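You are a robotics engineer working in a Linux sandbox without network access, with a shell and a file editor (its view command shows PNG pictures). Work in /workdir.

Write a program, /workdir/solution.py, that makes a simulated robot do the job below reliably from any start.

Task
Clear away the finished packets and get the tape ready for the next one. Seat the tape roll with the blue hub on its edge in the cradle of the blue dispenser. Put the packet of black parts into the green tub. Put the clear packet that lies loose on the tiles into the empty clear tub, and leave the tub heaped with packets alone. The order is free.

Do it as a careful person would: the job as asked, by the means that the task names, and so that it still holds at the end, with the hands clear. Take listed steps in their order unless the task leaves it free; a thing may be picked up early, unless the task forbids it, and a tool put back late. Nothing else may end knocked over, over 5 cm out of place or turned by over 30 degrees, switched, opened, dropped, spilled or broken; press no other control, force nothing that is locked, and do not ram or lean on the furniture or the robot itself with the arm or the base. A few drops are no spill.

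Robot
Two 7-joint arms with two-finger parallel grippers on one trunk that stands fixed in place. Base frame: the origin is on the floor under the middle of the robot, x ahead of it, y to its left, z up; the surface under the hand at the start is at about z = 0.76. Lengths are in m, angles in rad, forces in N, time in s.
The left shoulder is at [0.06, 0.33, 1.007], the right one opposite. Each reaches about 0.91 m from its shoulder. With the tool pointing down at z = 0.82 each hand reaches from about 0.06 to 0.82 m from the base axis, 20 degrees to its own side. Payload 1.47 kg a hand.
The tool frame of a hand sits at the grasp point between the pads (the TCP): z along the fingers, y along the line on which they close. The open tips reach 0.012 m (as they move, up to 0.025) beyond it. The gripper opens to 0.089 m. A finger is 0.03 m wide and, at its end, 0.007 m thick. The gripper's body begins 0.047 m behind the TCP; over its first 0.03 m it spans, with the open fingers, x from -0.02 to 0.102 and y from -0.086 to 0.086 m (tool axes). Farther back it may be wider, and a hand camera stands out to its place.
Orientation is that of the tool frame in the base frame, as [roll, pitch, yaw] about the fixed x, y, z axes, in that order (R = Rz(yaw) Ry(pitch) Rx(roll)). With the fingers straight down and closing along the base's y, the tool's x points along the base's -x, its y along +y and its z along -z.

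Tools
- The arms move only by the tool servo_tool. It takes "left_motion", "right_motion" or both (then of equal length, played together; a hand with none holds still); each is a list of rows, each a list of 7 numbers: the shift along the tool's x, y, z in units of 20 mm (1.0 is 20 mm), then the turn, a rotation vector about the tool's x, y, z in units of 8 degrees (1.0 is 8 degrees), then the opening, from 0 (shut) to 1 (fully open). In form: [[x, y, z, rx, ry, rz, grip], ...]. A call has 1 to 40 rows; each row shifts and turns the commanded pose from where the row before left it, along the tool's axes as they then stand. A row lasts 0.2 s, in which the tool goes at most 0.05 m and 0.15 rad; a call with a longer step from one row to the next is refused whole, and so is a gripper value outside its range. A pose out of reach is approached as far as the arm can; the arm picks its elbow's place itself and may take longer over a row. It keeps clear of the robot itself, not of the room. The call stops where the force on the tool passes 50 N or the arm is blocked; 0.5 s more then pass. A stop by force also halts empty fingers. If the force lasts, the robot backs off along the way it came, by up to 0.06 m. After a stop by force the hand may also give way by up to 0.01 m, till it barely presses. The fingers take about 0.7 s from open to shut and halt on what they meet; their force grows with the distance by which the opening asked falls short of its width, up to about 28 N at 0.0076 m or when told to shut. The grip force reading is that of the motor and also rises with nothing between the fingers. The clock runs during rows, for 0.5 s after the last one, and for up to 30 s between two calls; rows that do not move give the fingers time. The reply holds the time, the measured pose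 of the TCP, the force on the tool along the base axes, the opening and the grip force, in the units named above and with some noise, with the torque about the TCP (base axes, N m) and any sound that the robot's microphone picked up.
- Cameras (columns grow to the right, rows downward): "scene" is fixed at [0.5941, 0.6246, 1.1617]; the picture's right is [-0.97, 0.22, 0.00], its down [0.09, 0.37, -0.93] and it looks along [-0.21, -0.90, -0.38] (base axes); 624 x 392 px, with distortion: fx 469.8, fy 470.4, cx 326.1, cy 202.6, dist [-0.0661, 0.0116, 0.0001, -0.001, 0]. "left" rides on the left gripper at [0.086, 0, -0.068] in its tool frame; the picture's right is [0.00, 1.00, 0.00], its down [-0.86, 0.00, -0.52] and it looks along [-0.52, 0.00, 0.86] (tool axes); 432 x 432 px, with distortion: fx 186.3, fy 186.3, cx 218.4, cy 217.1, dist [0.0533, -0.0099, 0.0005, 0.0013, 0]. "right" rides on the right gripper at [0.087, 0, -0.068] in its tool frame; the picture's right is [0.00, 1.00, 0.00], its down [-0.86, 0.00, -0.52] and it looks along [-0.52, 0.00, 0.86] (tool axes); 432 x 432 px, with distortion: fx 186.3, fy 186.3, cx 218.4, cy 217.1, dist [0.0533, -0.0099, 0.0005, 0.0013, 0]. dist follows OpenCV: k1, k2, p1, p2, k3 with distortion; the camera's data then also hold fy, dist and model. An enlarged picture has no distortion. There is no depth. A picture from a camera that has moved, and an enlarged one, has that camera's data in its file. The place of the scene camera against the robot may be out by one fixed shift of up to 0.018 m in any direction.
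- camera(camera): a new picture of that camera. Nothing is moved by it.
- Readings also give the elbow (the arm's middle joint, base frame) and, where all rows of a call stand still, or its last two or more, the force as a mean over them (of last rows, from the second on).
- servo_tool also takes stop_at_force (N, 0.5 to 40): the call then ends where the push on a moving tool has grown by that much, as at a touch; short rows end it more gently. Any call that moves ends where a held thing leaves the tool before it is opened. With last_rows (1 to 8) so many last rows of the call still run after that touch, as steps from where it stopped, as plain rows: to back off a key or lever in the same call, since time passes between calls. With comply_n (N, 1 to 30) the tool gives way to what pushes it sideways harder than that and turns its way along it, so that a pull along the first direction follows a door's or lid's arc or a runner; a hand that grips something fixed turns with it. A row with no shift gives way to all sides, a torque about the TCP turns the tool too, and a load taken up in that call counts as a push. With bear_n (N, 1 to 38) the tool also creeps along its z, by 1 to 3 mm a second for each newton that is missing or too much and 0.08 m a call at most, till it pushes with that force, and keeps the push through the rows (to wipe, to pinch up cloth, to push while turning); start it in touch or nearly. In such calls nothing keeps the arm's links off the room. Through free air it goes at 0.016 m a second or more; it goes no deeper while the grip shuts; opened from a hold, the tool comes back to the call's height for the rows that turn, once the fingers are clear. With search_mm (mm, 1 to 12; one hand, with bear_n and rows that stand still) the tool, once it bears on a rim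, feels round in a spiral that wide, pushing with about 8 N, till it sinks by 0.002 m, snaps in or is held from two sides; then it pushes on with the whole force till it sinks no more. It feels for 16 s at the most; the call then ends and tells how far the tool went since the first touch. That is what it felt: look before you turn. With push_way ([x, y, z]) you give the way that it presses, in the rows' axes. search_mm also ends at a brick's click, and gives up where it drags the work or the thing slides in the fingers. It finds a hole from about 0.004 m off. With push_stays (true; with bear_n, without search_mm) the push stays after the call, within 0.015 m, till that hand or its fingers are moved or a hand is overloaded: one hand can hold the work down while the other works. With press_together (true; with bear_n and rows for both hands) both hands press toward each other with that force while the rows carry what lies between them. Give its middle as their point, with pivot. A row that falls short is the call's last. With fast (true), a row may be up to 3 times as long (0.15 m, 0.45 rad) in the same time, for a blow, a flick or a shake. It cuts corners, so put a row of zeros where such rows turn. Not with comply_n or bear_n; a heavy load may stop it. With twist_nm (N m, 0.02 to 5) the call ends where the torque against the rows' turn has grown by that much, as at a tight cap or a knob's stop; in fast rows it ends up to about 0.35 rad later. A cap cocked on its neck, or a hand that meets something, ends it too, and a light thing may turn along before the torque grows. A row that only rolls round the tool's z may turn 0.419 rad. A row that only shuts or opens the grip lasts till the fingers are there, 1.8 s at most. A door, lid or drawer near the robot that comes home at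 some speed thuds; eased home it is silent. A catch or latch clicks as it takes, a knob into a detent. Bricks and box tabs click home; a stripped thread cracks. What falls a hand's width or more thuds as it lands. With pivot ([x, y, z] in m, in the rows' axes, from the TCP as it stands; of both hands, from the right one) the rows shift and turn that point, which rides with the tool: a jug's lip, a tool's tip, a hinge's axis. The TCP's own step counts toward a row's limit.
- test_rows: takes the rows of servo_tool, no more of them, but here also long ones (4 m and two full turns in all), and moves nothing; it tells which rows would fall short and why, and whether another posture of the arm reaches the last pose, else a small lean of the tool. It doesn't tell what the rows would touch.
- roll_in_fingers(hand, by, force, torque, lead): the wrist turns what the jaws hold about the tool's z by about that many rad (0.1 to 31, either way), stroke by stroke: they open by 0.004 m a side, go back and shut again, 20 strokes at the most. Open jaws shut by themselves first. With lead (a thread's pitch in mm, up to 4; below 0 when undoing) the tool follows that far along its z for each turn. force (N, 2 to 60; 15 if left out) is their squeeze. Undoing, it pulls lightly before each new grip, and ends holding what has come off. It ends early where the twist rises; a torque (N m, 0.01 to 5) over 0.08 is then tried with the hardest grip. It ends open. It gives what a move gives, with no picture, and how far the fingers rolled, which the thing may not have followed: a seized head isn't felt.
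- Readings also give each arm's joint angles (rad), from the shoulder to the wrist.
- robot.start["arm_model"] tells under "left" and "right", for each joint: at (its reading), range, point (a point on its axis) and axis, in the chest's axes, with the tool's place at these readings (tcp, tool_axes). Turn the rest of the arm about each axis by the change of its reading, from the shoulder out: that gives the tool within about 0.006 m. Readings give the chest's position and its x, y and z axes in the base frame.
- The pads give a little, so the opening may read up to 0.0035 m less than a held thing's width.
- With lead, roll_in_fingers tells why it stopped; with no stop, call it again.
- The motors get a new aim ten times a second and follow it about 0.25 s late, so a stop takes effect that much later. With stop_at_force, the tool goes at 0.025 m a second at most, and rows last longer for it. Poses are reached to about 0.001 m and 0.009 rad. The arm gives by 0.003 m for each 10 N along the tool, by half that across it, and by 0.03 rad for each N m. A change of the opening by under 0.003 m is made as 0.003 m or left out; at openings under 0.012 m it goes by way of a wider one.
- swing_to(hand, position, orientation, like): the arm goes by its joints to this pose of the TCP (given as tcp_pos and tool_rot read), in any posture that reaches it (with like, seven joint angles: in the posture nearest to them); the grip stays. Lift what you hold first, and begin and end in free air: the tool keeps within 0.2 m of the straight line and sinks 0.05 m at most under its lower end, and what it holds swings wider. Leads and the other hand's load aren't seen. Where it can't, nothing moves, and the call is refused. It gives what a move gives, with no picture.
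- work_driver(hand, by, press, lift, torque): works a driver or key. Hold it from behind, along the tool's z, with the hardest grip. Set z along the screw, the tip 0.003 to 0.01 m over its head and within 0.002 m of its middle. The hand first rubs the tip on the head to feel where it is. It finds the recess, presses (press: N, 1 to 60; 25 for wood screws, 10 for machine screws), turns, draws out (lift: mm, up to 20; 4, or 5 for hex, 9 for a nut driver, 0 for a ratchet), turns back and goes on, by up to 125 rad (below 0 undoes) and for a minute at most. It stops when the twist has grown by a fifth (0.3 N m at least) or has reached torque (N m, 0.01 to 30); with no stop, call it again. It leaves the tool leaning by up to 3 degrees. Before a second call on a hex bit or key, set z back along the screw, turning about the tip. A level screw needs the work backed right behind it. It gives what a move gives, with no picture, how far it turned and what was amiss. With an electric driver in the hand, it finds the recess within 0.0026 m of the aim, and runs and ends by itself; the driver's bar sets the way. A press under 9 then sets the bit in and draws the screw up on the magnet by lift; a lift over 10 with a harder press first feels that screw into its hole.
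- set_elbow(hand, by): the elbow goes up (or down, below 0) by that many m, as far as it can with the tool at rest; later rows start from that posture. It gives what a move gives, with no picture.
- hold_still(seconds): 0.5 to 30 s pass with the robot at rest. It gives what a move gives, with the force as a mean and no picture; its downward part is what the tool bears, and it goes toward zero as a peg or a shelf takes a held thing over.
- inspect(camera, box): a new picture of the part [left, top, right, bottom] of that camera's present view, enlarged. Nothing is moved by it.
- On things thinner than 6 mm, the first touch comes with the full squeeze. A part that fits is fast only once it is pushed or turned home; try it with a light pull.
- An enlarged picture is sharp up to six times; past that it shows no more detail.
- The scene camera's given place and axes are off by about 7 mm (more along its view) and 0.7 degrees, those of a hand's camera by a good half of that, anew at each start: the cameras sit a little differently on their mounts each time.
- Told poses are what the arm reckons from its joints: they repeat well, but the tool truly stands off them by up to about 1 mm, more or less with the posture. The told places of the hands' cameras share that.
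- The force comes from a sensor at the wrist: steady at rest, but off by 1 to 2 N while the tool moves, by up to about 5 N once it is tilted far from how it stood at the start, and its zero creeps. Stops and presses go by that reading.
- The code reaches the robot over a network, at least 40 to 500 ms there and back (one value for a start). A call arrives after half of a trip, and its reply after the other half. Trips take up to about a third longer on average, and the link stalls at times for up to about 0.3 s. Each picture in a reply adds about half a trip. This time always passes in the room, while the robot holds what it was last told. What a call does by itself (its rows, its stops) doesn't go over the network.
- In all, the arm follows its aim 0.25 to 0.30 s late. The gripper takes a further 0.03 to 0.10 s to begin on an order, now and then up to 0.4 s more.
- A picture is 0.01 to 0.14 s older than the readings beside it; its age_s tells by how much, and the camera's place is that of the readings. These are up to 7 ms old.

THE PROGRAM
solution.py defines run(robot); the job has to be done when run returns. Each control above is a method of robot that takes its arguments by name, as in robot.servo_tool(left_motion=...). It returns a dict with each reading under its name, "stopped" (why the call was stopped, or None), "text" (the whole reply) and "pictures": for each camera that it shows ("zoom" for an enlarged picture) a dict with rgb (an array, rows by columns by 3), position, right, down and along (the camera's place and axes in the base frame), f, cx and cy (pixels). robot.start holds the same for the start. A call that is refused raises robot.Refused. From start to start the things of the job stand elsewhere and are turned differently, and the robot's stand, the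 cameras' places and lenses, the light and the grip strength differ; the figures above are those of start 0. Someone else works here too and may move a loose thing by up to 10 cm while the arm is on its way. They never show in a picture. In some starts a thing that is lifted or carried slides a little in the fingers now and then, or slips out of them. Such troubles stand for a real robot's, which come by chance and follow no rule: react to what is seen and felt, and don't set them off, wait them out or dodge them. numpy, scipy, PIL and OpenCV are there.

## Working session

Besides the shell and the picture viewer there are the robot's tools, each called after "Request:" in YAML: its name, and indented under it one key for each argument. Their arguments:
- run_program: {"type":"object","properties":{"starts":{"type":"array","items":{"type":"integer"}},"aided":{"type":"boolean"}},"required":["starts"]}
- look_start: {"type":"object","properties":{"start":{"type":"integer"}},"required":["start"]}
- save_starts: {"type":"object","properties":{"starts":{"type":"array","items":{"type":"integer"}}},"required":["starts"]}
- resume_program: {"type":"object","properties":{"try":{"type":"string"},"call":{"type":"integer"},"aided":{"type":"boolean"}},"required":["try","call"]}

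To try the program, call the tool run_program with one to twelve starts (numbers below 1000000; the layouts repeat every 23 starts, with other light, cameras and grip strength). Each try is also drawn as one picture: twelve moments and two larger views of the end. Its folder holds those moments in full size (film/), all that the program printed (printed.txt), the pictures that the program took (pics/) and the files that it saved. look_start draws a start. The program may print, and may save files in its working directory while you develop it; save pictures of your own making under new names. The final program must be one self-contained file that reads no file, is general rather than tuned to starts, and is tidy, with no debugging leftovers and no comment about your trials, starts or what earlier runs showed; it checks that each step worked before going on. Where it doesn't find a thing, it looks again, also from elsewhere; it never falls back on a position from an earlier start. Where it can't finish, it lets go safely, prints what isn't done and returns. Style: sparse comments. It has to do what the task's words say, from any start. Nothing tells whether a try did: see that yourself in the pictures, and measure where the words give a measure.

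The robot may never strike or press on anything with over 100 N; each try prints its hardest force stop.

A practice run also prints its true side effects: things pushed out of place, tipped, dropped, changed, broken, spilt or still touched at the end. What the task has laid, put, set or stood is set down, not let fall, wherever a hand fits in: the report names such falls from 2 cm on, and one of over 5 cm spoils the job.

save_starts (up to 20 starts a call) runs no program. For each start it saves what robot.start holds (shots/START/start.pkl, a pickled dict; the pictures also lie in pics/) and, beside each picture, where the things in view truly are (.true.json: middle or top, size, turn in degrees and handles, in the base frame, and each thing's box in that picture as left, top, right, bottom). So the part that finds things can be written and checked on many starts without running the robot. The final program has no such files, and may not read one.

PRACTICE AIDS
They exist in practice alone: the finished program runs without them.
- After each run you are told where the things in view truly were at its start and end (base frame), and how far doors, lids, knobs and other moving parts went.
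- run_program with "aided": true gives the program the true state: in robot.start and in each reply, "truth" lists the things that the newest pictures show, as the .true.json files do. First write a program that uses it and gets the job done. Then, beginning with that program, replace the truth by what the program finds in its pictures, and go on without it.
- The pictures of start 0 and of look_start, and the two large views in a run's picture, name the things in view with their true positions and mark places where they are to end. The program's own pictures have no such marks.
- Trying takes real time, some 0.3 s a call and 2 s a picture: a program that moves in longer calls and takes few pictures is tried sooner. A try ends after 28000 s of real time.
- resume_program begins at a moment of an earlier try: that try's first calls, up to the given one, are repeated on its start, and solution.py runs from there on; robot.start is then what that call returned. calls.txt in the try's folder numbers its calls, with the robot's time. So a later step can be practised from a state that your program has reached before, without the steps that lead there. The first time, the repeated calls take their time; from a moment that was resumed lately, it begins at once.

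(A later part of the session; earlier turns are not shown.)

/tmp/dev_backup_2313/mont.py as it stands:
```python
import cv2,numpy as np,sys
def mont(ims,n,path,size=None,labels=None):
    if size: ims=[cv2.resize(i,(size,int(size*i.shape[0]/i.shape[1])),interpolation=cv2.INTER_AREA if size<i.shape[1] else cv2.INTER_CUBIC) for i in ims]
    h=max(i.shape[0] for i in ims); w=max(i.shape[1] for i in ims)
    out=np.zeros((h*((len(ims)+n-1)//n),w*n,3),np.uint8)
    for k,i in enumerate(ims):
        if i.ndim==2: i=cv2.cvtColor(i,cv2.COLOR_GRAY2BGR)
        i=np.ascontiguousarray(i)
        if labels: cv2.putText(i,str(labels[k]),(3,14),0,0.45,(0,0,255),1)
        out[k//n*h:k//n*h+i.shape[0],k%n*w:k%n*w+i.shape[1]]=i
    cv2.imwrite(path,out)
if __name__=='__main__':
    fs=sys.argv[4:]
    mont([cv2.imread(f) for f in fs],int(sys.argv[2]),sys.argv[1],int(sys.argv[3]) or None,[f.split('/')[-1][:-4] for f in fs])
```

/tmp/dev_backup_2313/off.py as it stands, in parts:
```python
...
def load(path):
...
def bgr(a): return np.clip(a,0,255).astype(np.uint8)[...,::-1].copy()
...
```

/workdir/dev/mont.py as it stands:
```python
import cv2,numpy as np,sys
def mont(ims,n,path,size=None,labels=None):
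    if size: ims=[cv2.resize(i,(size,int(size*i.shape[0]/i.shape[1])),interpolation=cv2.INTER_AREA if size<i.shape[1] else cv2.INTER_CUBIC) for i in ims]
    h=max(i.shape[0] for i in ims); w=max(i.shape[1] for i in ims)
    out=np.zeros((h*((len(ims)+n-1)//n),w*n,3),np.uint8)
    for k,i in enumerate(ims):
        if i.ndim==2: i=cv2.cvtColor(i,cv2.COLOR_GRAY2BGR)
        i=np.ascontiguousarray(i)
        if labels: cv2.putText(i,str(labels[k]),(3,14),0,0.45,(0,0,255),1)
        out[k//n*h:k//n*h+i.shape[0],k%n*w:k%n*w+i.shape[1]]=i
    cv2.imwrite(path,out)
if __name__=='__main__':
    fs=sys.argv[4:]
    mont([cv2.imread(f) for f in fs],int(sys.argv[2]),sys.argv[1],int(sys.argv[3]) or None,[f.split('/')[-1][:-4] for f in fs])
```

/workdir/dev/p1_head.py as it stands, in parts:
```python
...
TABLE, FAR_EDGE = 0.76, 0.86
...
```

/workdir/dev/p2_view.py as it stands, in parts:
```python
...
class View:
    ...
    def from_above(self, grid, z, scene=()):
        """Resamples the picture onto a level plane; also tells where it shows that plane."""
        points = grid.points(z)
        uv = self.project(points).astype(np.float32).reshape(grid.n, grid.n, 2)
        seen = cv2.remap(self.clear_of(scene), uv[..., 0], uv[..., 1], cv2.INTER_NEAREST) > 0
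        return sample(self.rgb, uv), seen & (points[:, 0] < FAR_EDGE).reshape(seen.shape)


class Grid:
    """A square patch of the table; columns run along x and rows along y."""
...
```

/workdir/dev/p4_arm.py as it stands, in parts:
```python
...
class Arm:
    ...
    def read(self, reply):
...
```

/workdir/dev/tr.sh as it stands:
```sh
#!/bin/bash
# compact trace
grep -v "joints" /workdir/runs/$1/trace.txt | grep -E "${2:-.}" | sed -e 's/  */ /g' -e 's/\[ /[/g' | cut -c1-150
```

```bash
cd /workdir/dev && ./tr.sh 016_start8 | awk '$1>120' | cut -c1-135; echo; ./tr.sh 016_start5 'PLAN|FEEL|JAWS|HELD|SHORT|PRINT|SOUND|CAL|clear packet' | awk '$1>85 && $1<190'
```

```text
120.7 FEEL short by 25.7 z 0.7972 [0.0, 0.3, 1.2]
122.8 JAWS 0.024 w 0.0239
130.2 SWING right [0.299 -0.58 1.08 ] yaw -4.32 [-0.951, -0.45, 0.113, 2.147, 0.049, 1.443, 0.326]
134.6 find clear tub l z0.96 #23 0.76 [0.612 0.101 0.76 ] -262 err [2.5 0.9 0. ] 1
134.6 -> clear packet True
134.6 ATTEND roll
139.8 SWING left [0.3 0.58 1.08] yaw 3.01 [-0.654, -0.449, -0.117, 2.145, -0.049, 1.443, -0.888]
142.7 find roll r z0.97 #24 0.91 [0.554 -0.338 0.805] 22 err [-1.3 0.8 -1.3] 0
145.0 find roll r z0.91 #25 0.93 [0.555 -0.339 0.806] 22 err [-1. -0.4 -0.3] 0
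145.0 PLAN roll right c0.0 [0.548 -0.342 0.851] yaw -2.76 lean [0. 0.] op 0.066
148.3 FEEL short by -0.3 z 0.8504 [-0.2, -0.3, 0.1]
148.3 find roll r z0.85 #26 0.92 [0.555 -0.339 0.806] 22 err [-0.9 -0.9 0.2] 0
150.2 JAWS 0.000 w 0.0247
154.3 SOUND heard: thud
154.3 PRINT roll: stopped in row 4 (right hand): the held thing left the tool; the commanded pose is now the measured one
155.9 PRINT MOVED roll [0.601 -0.326 0.806] [0.636 -0.365 0.781] at see roll
155.9 JAWS 0.030 w 0.0300
155.9 ATTEND roll
158.8 SWING right [0.299 -0.58 1.08 ] yaw -2.35 [-0.576, -0.461, -0.182, 2.15, -0.075, 1.442, -1.52]
161.1 SWING left [0.42 -0.002 1.079] yaw 1.40 [0.557, 0.042, 0.194, 1.67, -0.009, 1.433, -0.993]
163.6 SWING left [0.3 0.58 1.079] yaw 1.54 [-0.609, -0.454, -0.152, 2.149, -0.068, 1.44, -2.334]
164.8 SWING right [0.451 -0.379 1.08 ] yaw -1.40 [-0.122, -0.284, -0.002, 2.009, 0.0, 1.421, -1.868]
164.8 find roll l z1.08 #28 0.00 [0.729 -0.219 0.818] 90 err [162.4 -58.9 37. ] 12
164.8 find roll r z1.08 #28 0.45 [0.639 -0.366 0.77 ] -39 err [-0. -1.3 -10.6] 63
167.3 SWING right [0.3 -0.58 1.08] yaw -1.55 [-0.607, -0.45, -0.152, 2.143, -0.068, 1.447, -2.332]
169.8 SWING left [0.62 0.181 1.02 ] yaw 0.00 [-0.18, 0.408, 0.572, 1.419, -0.223, 1.377, -2.744]
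171.7 SWING left [0.298 0.582 1.08 ] yaw 1.55 [-0.623, -0.449, -0.148, 2.143, -0.063, 1.445, -2.34]
174.2 SWING right [0.64 -0.201 1.02 ] yaw -0.30 [-0.024, 0.435, 0.33, 1.337, -0.141, 1.389, -2.539]
174.2 find roll l z1.02 #30 0.00 [0.729 -0.219 0.818] 90 err [162.4 -58.9 37. ] 12
174.2 find roll r z1.02 #30 0.53 [0.637 -0.37 0.779] -13 err [-3.9 0.1 -1.6] 89
177.1 find roll r z0.96 #31 0.85 [0.636 -0.365 0.781] -31 err [0.6 1.9 0.4] 71
180.2 find roll r z0.95 #32 0.95 [0.636 -0.365 0.781] -34 err [0.7 2.6 -0.1] 68
181.6 find roll r z0.88 #33 0.91 [0.636 -0.365 0.781] -35 err [0.8 2.2 0.1] 67
181.6 PLAN roll right c0.0 [0.635 -0.363 0.821] yaw -0.79 lean [0.37 -0.37] op 0.036
187.3 FEEL short by 7.9 z 0.8212 [-0.1, 0.7, 0.8]
190.5 JAWS 0.000 w 0.0072
192.3 STANDUP
194.9 SOUND heard: thud
194.9 PRINT roll: stopped in row 5 (right hand): the held thing left the tool; the commanded pose is now the measured one
196.3 JAWS 0.030 w 0.0300
196.3 ATTEND roll
199.1 SWING right [0.299 -0.58 1.08 ] yaw -1.54 [-0.607, -0.457, -0.157, 2.149, -0.065, 1.442, -2.339]
201.2 SWING left [0.45 0.12 1.111] yaw 0.10 [0.463, -0.113, 0.031, 1.754, 0.0, 1.501, -2.55]
204.0 SWING left [0.301 0.58 1.08 ] yaw 1.54 [-0.609, -0.449, -0.15, 2.142, -0.066, 1.447, -2.334]
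206.5 SWING right [0.45 -0.251 1.11 ] yaw -0.10 [0.201, -0.264, 0.0, 1.906, -0.003, 1.499, -2.84]
206.5 find roll l z1.11 #35 0.77 [0.627 -0.343 0.775] -64 err [-11.4 -6. -6.4] 45
206.5 find roll r z1.11 #35 0.50 [0.626 -0.334 0.776] -76 err [-3.5 -2.5 -5.2] 33
210.1 find roll r z0.96 #36 0.96 [0.624 -0.33 0.782] -22 err [-0.8 1.2 0.7] 87
213.2 find roll r z0.95 #37 0.93 [0.623 -0.329 0.781] -19 err [-0.1 2.2 0.1] 90
214.8 find roll r z0.88 #38 0.91 [0.623 -0.329 0.78 ] -10 err [0.4 2.4 -0.5] -81
214.8 PLAN roll right c0.0 [0.621 -0.327 0.821] yaw -0.79 lean [0.37 -0.37] op 0.036
220.5 FEEL short by 8.6 z 0.8213 [-0.2, 0.7, 0.4]
222.8 JAWS 0.000 w 0.0072
224.1 PRINT roll: stopped in row 5 (right hand): the held thing left the tool; the commanded pose is now the measured one
225.5 JAWS 0.030 w 0.0300
226.7 ATTEND roll
230.6 SWING right [0.3 -0.58 1.08] yaw -1.55 [-0.611, -0.456, -0.152, 2.147, -0.066, 1.443, -2.33]
235.1 SWING left [0.58 0.08 1.06] yaw 3.00 [0.456, 0.358, -0.012, 1.311, 0.007, 1.47, 0.302]
238.1 SWING left [0.301 0.58 1.08 ] yaw 3.00 [-0.651, -0.45, -0.117, 2.145, -0.054, 1.443, -0.894]
241.4 SWING right [0.6 -0.25 1.059] yaw -3.00 [0.131, 0.237, 0.019, 1.48, -0.003, 1.424, 0.005]
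241.4 find roll l z1.06 #40 0.00 [0.729 -0.219 0.818] 90 err [139.9 -63.3 37. ] 19
241.4 find roll r z1.06 #40 0.67 [0.623 -0.331 0.776] 17 err [-0.2 1.1 -5.5] -54
243.3 find roll r z0.96 #41 0.98 [0.623 -0.331 0.783] -124 err [0.2 0.7 1.6] -15
246.0 find roll r z0.95 #42 0.90 [0.624 -0.332 0.782] -172 err [-0.5 -0.3 0.7] -63
247.4 find roll r z0.88 #43 0.88 [0.624 -0.332 0.783] -150 err [-0.9 -0.8 2. ] -41
247.4 PLAN roll right c0.0 [0.626 -0.333 0.823] yaw -3.67 lean [-0.453 0.262] op 0.036
253.1 FEEL short by 6.2 z 0.8214 [0.2, -0.4, 0.6]
255.5 JAWS 0.000 w 0.0068
256.9 PRINT roll: stopped in row 5 (right hand): the held thing left the tool; the commanded pose is now the measured one
258.2 JAWS 0.030 w 0.0300
259.5 ATTEND roll
263.3 SWING right [0.3 -0.581 1.08 ] yaw -3.66 [-0.695, -0.445, -0.089, 2.143, -0.035, 1.443, -0.25]
266.4 SWING left [0.42 0.001 1.08 ] yaw 1.40 [0.597, 0.031, 0.147, 1.682, -0.007, 1.428, -0.995]
269.5 SWING left [0.301 0.58 1.08 ] yaw 1.55 [-0.607, -0.452, -0.15, 2.145, -0.068, 1.443, -2.328]
272.1 SWING right [0.451 -0.38 1.079] yaw -1.40 [-0.099, -0.286, -0.023, 2.014, -0.009, 1.415, -1.866]
272.1 find roll l z1.08 #45 0.00 [0.729 -0.219 0.818] 90 err [139.9 -63.3 37. ] 19
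272.1 find roll r z1.08 #45 0.63 [0.623 -0.33 0.774] -191 err [0.7 1.4 -6.8] -82
274.2 find roll r z0.96 #46 0.97 [0.623 -0.33 0.781] -135 err [0.2 1.4 0.2] -26
276.3 find roll r z0.95 #47 0.86 [0.623 -0.33 0.781] -28 err [1. 1.5 -0.4] 81
277.8 find roll r z0.88 #48 0.85 [0.624 -0.329 0.782] -32 err [2.1 0.6 1.1] 77
277.8 PLAN roll right c0.0 [0.624 -0.327 0.822] yaw -1.31 lean [0.136 -0.506] op 0.036
283.3 FEEL short by 7.0 z 0.8213 [0.2, 0.6, 0.2]
285.9 JAWS 0.000 w 0.0072
287.8 STANDUP
293.2 HELD [18.2 0.2 36.9] [-0.487 0.044 -0.872] err [-0.5 -1.3 -0.3] 0
297.6 FEEL short by 16.0 z 0.8091 [-0.4, -1.4, -0.9]
299.8 JAWS 0.029 w 0.0289
303.5 -> roll False
303.5 ATTEND roll
309.2 find roll r z0.97 #50 0.98 [0.496 -0.143 0.806] -190 err [-0.5 -0.3 0. ] -1
310.7 find roll r z0.91 #51 0.99 [0.495 -0.144 0.806] -189 err [-0.6 -0.9 0.1] -0
310.7 PLAN roll right c0.0 [0.487 -0.143 0.851] yaw -3.31 lean [0. 0.] op 0.066
313.8 FEEL short by -0.9 z 0.8502 [-0.2, -0.1, -0.4]
313.8 find roll r z0.85 #52 0.98 [0.495 -0.145 0.806] -189 err [-0.4 -1.6 0.4] -0
315.7 JAWS 0.000 w 0.0247
320.2 SOUND heard: thud
320.2 PRINT roll: stopped in row 5 (right hand): the held thing left the tool; the commanded pose is now the measured one
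321.7 JAWS 0.030 w 0.0300
321.7 ATTEND roll
325.1 SWING right [0.3 -0.58 1.081] yaw -3.86 [-0.775, -0.45, -0.024, 2.149, -0.01, 1.44, -0.077]
327.6 SWING left [0.62 0.181 1.02 ] yaw 0.00 [-0.169, 0.405, 0.555, 1.421, -0.209, 1.375, -2.749]
330.3 SWING left [0.302 0.58 1.08 ] yaw 1.54 [-0.616, -0.452, -0.145, 2.145, -0.065, 1.44, -2.334]
334.6 SWING right [0.639 -0.2 1.02 ] yaw -0.31 [-0.024, 0.436, 0.333, 1.335, -0.143, 1.395, -2.532]
334.6 find roll l z1.02 #54 0.00 [0.729 -0.219 0.818] 90 err [211.8 54.8 37. ] -87
334.6 find roll r z1.02 #54 0.82 [0.513 -0.264 0.782] -177 err [-2.1 -1.3 1.1] 6
337.1 find roll r z0.96 #55 0.91 [0.514 -0.263 0.782] -180 err [-1.3 0.3 0.6] 3
339.9 find roll r z0.95 #56 0.93 [0.513 -0.263 0.781] -178 err [-1.8 0.3 0.4] 5
341.5 find roll r z0.88 #57 0.93 [0.514 -0.262 0.782] -179 err [-1.2 0.9 0.6] 4
341.5 PLAN roll right c0.0 [0.512 -0.261 0.822] yaw -0.79 lean [0.37 -0.37] op 0.036
347.1 FEEL short by 7.3 z 0.8212 [-0.1, 0.3, 0.2]
350.2 JAWS 0.000 w 0.0072
352.0 STANDUP
357.8 HELD [18.7 1.8 37.1] [-0.493 -0.052 -0.868] err [0. -0.8 -0.1] 1
362.2 FEEL short by 15.0 z 0.8081 [-0.3, -1.6, 0.0]
364.4 JAWS 0.029 w 0.0289
367.4 -> roll False
367.4 ATTEND roll
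372.9 find roll r z0.97 #59 0.95 [0.505 -0.143 0.806] -191 err [-1.8 -0.9 -0.3] 0
374.4 find roll r z0.91 #60 0.99 [0.505 -0.142 0.806] -191 err [-1.6 -0.6 0.1] 0
374.4 PLAN roll right c0.0 [0.497 -0.141 0.851] yaw -3.33 lean [0. 0.] op 0.066
377.5 FEEL short by -1.0 z 0.8501 [-0.1, -0.4, -0.1]
377.5 find roll r z0.85 #61 0.99 [0.506 -0.143 0.807] -191 err [-1.1 -1.3 0.8] 0
379.5 JAWS 0.000 w 0.0247
385.0 find dispenser r z0.94 #62 0.99 [0.729 -0.219 0.76 ] -270 err [0.6 1.1 -0. ] 0
386.6 find dispenser r z0.94 #63 0.81 [0.729 -0.219 0.76 ] -270 err [1.1 0.7 0. ] 0
386.6 HELD [8.5 0.4 43.7] [-0. 1. 0.022] err [0.2 -1.2 0.4] -1
391.5 FEEL short by 1.1 z 0.8878 [-0.1, -0.3, -0.6]
395.8 FEEL short by 8.3 z 0.8620 [-0.1, -0.3, 0.3]
397.5 JAWS 0.045 w 0.0452
406.8 find dispenser r z0.96 #65 0.93 [0.729 -0.219 0.76 ] -270 err [1.3 1.4 0. ] 0
406.8 find roll r z0.96 #66 0.84 [0.73 -0.219 0.818] 90 err [-0.3 -0.9 0.2] -0
406.8 -> roll True
406.8 ATTEND black packet
412.5 find green tub r z0.96 #67 0.92 [0.402 0.123 0.76 ] 85 err [0.6 1.5 0. ] -0
412.5 -> black packet True
412.5 ATTEND clear packet
416.6 SWING right [0.299 -0.581 1.081] yaw -1.55 [-0.588, -0.452, -0.171, 2.143, -0.075, 1.447, -2.328]
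420.1 find clear tub l z0.96 #68 0.88 [0.612 0.099 0.76 ] -265 err [0.5 1. 0. ] -2
420.1 -> clear packet True
420.1 ATTEND roll
425.1 SWING left [0.3 0.58 1.08] yaw 1.55 [-0.607, -0.454, -0.15, 2.145, -0.066, 1.443, -2.327]
429.3 find dispenser r z0.96 #69 0.95 [0.729 -0.22 0.76 ] -270 err [0.2 1.2 -0. ] 0
429.3 find roll r z0.96 #70 0.82 [0.73 -0.219 0.818] 90 err [-0.2 -1. -0.1] -0
429.3 -> roll True
434.3 SWING right [0.299 -0.579 1.08 ] yaw -1.55 [-0.599, -0.459, -0.161, 2.152, -0.072, 1.44, -2.323]
434.3 PRINT Done: both packets are in their tubs and the roll is seated.
434.3 PRINT END cpu 25

 85.2 FEEL short by 25.0 z 0.7965 [0.1, -0.3, 2.0]
 87.6 JAWS 0.028 w 0.0281
 91.8 ATTEND clear packet
105.0 find clear packet l z0.95 #21 0.84 [0.758 -0.083 0.76 ] -235 err [-1.3 2.6 0. ] -1
107.8 find clear packet l z0.85 #22 0.87 [0.758 -0.083 0.76 ] -235 err [-1.3 2.6 0. ] -1
107.8 PLAN clear packet left c2.7 [0.752 -0.074 0.791] yaw 2.17 lean [0.272 -0.395] op 0.089
111.4 FEEL short by 0.9 z 0.7915 [0.9, 0.6, -0.3]
111.4 find clear packet l z0.79 #23 0.87 [0.757 -0.082 0.76 ] -235 err [-3.3 2.6 0. ] -1
114.4 JAWS 0.000 w 0.0019
116.2 PRINT clear packet: stopped in row 6 (left hand): the held thing left the tool; the commanded pose is now the measured one
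118.0 JAWS 0.030 w 0.0300
119.2 ATTEND clear packet
132.0 find clear packet l z1.08 #26 0.65 [0.75 -0.061 0.76 ] -232 err [8.8 -4.5 0. ] -9
132.0 find clear packet r z1.08 #26 0.00 [0.56 -0.195 0.76 ] -202 err [56. 222.8 0. ] 21
136.2 find clear packet r z0.95 #27 0.64 [0.745 -0.068 0.76 ] -228 err [7.5 3.6 0. ] -5
138.1 find clear packet r z0.85 #28 0.66 [0.748 -0.068 0.76 ] -230 err [5.2 1.9 0. ] -7
138.1 PLAN clear packet right c1.6 [0.744 -0.065 0.789] yaw -0.57 lean [0.168 -0.108] op 0.089
143.3 FEEL short by -1.3 z 0.7877 [0.3, 0.1, 0.3]
143.3 find clear packet r z0.79 #29 0.71 [0.748 -0.068 0.76 ] -230 err [5.3 1.8 0. ] -7
146.5 JAWS 0.000 w 0.0041
153.4 PLAN clear tub right c0.1 [0.587 0.095 0.786] yaw -2.23 lean [0. 0.] op 0.03
158.0 FEEL short by 24.7 z 0.7962 [0.0, 0.7, 2.1]
160.4 JAWS 0.025 w 0.0248
171.8 -> clear packet True
182.9 PLAN roll right c0.0 [0.633 -0.388 0.851] yaw -3.90 lean [0. 0.] op 0.066
187.5 FEEL short by -0.1 z 0.8509 [0.0, 0.6, 0.7]
189.6 JAWS 0.000 w 0.0248
```

View /workdir/runs/016_start8/film.png

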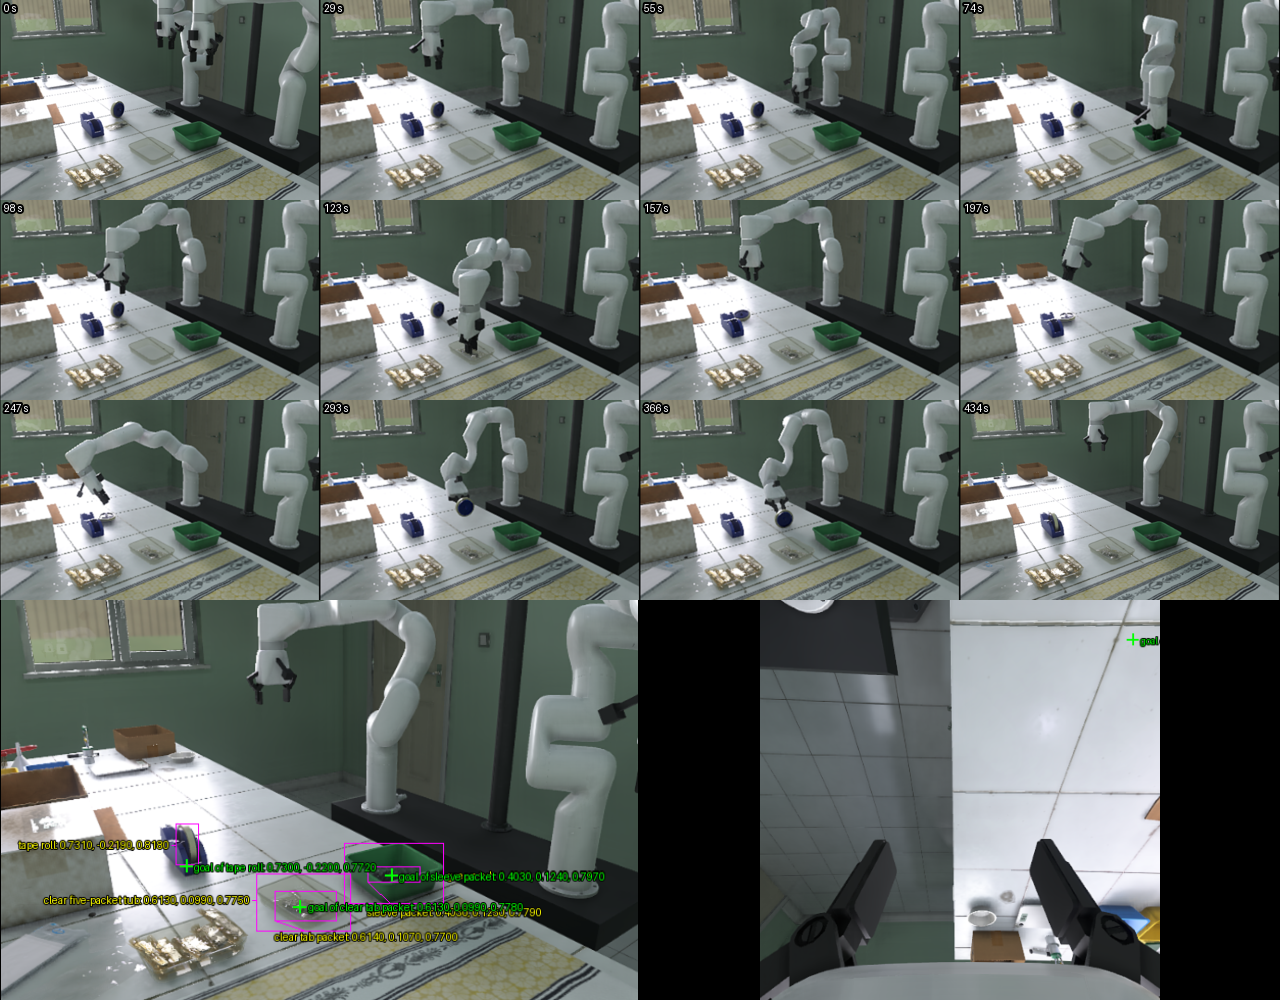

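```bash
cd /workdir/dev && ./tr.sh 016_start14 'PLAN|FEEL|JAWS|HELD|SHORT|PRINT|SOUND|CAL|clear' | awk '$1>5'; ./tr.sh 016_start12 'PLAN|FEEL|JAWS|HELD|SHORT|PRINT|SOUND|CAL|clear packet'; cat evalplan.py
```

```text
 17.2 find clear tub l z1.11 #3 0.80 [0.628 0.175 0.76 ] 35 err [-3.4 -0.2 0. ] 2
 17.2 find clear tub r z1.11 #3 0.48 [0.627 0.161 0.76 ] 35 err [-12.6 -11.3 0. ] 2
 17.2 find clear packet l z1.11 #3 0.66 [0.596 0.03 0.76 ] 5 err [1.7 -3. 0. ] 4
 17.2 find clear packet r z1.11 #3 0.74 [0.592 0.03 0.76 ] 5 err [-1.8 -3.2 0. ] 4
 31.8 CAL [1.2 3.3 -1.2 -4.4 2.7 0.9] err [0.1 -0.4 -0. ] -0 white 0.05
 43.0 PLAN black packet right c0.5 [0.427 -0.184 0.786] yaw -4.71 lean [0. 0.] op 0.089
 47.5 FEEL short by 0.4 z 0.7869 [0.1, -0.1, 0.2]
 51.5 JAWS 0.000 w 0.0069
 58.9 PLAN green tub right c0.5 [0.376 0.204 0.786] yaw -4.54 lean [0. 0.] op 0.03
 63.6 FEEL short by 23.2 z 0.7947 [0.1, 0.5, 1.7]
 66.1 JAWS 0.029 w 0.0288
 77.6 PLAN roll right c0.0 [0.623 -0.058 0.851] yaw -2.65 lean [0. 0.] op 0.066
 81.4 FEEL short by 0.5 z 0.8517 [-0.2, 0.2, 0.2]
 83.7 JAWS 0.000 w 0.0248
 91.7 HELD [7.9 -0.3 45.1] [-0.006 1. -0.003] err [0.1 -0.2 0.6] 0
 95.8 FEEL short by 0.2 z 0.8876 [0.1, 0.0, 0.1]
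 99.6 FEEL short by 8.3 z 0.8627 [0.2, -0.2, 0.8]
101.1 JAWS 0.045 w 0.0453
106.3 ATTEND clear packet
115.8 find clear tub l z0.96 #23 0.92 [0.634 0.177 0.76 ] 35 err [2.6 -2. 0. ] 2
118.7 find clear packet l z0.95 #24 0.62 [0.596 0.03 0.76 ] 2 err [2.2 -3.1 0. ] 1
120.6 find clear packet l z0.85 #25 0.70 [0.596 0.032 0.76 ] 5 err [2.1 -1.1 0. ] 4
120.6 PLAN clear packet left c1.7 [0.596 0.032 0.786] yaw 0.68 lean [0. 0.] op 0.089
124.3 FEEL short by -1.2 z 0.7853 [-0.6, -0.2, 0.4]
124.3 find clear packet l z0.79 #26 0.78 [0.596 0.032 0.76 ] 5 err [0.1 3.1 0. ] 0
127.8 JAWS 0.000 w 0.0044
131.5 find clear tub l z0.92 #27 0.88 [0.633 0.178 0.76 ] 35 err [2.6 -0. 0. ] 2
133.3 find clear tub l z0.86 #28 0.91 [0.633 0.178 0.76 ] 32 err [2.6 -0. 0. ] -1
133.3 PLAN clear tub left c0.2 [0.633 0.178 0.786] yaw 1.17 lean [0. 0.] op 0.03
138.1 FEEL short by 24.4 z 0.7959 [-0.1, -0.2, 1.2]
140.6 JAWS 0.026 w 0.0260
145.5 find clear tub l z0.96 #29 0.93 [0.634 0.177 0.76 ] 35 err [2.6 -2. 0. ] 2
145.5 -> clear packet True
149.5 ATTEND clear packet
152.7 find clear tub l z0.96 #31 0.93 [0.634 0.177 0.76 ] 35 err [2.6 -2. 0. ] 2
152.7 -> clear packet True
168.3 PRINT Done: both packets are in their tubs and the roll is seated.
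168.3 PRINT END cpu 15
 16.9 SHORT right [0.533 -0.254 0.96 ] yaw -0.16 [0. 0.] e 0.004 a 0.01 [0.154, 0.042, 0.016, 2.021, -0.007, 1.079, -2.806]
 16.9 find clear packet l z1.11 #3 0.81 [0.722 -0.019 0.76 ] 0 err [-8.7 4. 0. ] 3
 16.9 find clear packet r z1.11 #3 0.64 [0.743 -0.009 0.76 ] 0 err [11.7 15.6 0. ] 3
 31.8 CAL [-2.8 -0.8 8.7 1.7 -3.8 -1.3] err [1. -1. 0.] -0 white 0.08
 43.1 PLAN black packet right c0.0 [0.328 -0.085 0.786] yaw -2.00 lean [0. 0.] op 0.089
 46.4 FEEL short by 0.3 z 0.7868 [0.0, 0.3, 0.0]
 52.8 JAWS 0.000 w 0.0071
 58.3 PLAN green tub right c0.0 [0.295 0.09 0.786] yaw -1.61 lean [0. 0.] op 0.03
 63.1 FEEL short by 21.5 z 0.7930 [-0.4, 0.2, 1.6]
 65.4 JAWS 0.029 w 0.0287
 69.5 ATTEND clear packet
 84.5 find clear packet l z0.95 #16 0.61 [0.737 -0.03 0.76 ] -2 err [7.4 -5.8 0. ] 1
 94.7 SHORT right [0.715 -0.037 0.949] yaw -0.34 [0.151 -0.053] e 0.004 a 0.01 [0.305, 0.962, 0.386, 0.724, -0.447, 1.396, -2.224]
 94.7 find clear packet r z0.95 #17 0.82 [0.731 -0.026 0.76 ] -2 err [1.3 -1.8 0. ] 1
 96.6 find clear packet r z0.85 #18 0.85 [0.731 -0.026 0.76 ] -2 err [1.3 -1.8 0. ] 1
 96.6 PLAN clear packet right c1.6 [0.728 -0.025 0.789] yaw -0.34 lean [0.151 -0.053] op 0.089
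 98.1 SHORT right [0.728 -0.025 0.819] yaw -0.34 [0.151 -0.053] e 0.005 a 0.01 [0.309, 1.107, 0.36, 0.815, -0.475, 1.166, -2.168]
 99.0 SHORT right [0.728 -0.025 0.819] yaw -0.34 [0.151 -0.053] e 0.004 a 0.00 [0.302, 1.105, 0.36, 0.845, -0.478, 1.145, -2.171]
101.7 FEEL short by 0.6 z 0.7892 [0.1, 0.0, 0.2]
101.7 find clear packet r z0.79 #19 0.89 [0.729 -0.026 0.76 ] -5 err [-0.6 -1.8 0. ] -2
108.0 JAWS 0.000 w 0.0041
110.3 SHORT right [0.722 -0.027 0.915] yaw -0.35 [0.158 -0.057] e 0.003 a 0.01 [0.333, 1.031, 0.363, 0.693, -0.445, 1.358, -2.211]
115.9 PLAN clear tub right c0.4 [0.601 0.155 0.788] yaw -2.22 lean [0.048 0.064] op 0.03
120.3 FEEL short by 25.9 z 0.7985 [0.3, 0.4, 1.8]
122.6 JAWS 0.026 w 0.0260
136.2 SHORT left [0.573 0.157 0.96 ] yaw 3.14 [0. 0.] e 0.003 a 0.00 [-0.183, 0.272, 0.569, 1.763, -0.162, 1.15, 0.435]
136.2 -> clear packet True
146.9 PLAN roll right c0.0 [0.51 -0.26 0.851] yaw -0.96 lean [0. 0.] op 0.066
150.3 FEEL short by -0.6 z 0.8503 [0.0, 0.1, 0.1]
152.4 JAWS 0.000 w 0.0248
159.0 HELD [7.7 -0.5 44. ] [-0.003 1. -0.004] err [0.8 -0.6 1.7] -1
163.4 FEEL short by 0.4 z 0.8874 [0.0, 0.0, -0.2]
168.1 FEEL short by 8.3 z 0.8623 [0.0, -0.1, 0.2]
169.6 JAWS 0.045 w 0.0449
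179.7 ATTEND clear packet
189.3 -> clear packet True
203.4 PRINT Done: both packets are in their tubs and the roll is seated.
203.4 PRINT END cpu 14
exec(open('/workdir/dev/off.py').read())
import json
class FR: 
    def __init__(s,st): s.start=st
rng=np.random.default_rng(0)
for k in range(23):
    st=pickle.load(open(f'/workdir/shots/{k}/start.pkl','rb')); T={}
    for f in glob.glob(f'/workdir/shots/{k}/**/*.true.json',recursive=True):
        j=json.load(open(f)); T.update(true_places(j if isinstance(j,list) else j['things']))
    J=Job(FR(st)); J.places=T; line=f'{k:2d}'; t0=time.time()
    if len(T)<6: print(k,'missing',set(LEAST)-set(T)); continue
    for n in TUB_FOR:
        p=J.plan_packet(n); d=J.choose(packet_drops(p.side,TUB_FOR[n],T[TUB_FOR[n]],Place.upright(UP,0)),[n])
        pts=p.pose.p+hand_points(p.opening)@p.pose.R.T; gap=min((gap_to(a,b,pts),a) for a,b in T.items() if a!=n)
        line+=' | %s %s %.1f op%.0f lean %.2f ask %.2f skew %.1f gap %.0f %s drop %.1f l%.2f blk%d'%(n[0],p.side[0],p.cost,p.opening*1000,np.linalg.norm(p.pose.lean),askew(p.pose),wrap(p.pose.yaw-T[n].yaw,np.pi),gap[0]*1000,gap[1][:7],d.cost,np.linalg.norm(d.pose.lean),J.blocked_by_roll(n))
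    p=J.choose(roll_grips(T['roll']),['roll']); d=J.choose(roll_drops(seat_in(T['dispenser']),Place(AXLE_IN_HAND,np.eye(3))),['dispenser','roll'])
    print(line,'| r %.1f l%.2f d %.1f l%.2f y%.1f'%(p.cost,np.linalg.norm(p.pose.lean),d.cost,np.linalg.norm(d.pose.lean),d.pose.yaw),'%.1fs'%(time.time()-t0))
```

```bash
cd /workdir/dev && cat > /tmp/v.py <<'EOF'
exec(open('/workdir/dev/off.py').read())
ims=[]
for r in ('016_start14','016_start5','016_start8','016_start12'):
    V=load(f'/workdir/runs/{r}/log.pkl')
    for n in ('clear tub','green tub'):
        v=[v for v in V if v.tag=='see '+n][-1]
        g=Grid(v.T[n].p,0.12,0.0008); ims.append(bgr(v.from_above(g,TABLE+0.01)[0]))
mont(ims,4,'/tmp/a.png')
EOF
python3 /tmp/v.py
```

```text
(no output)
```

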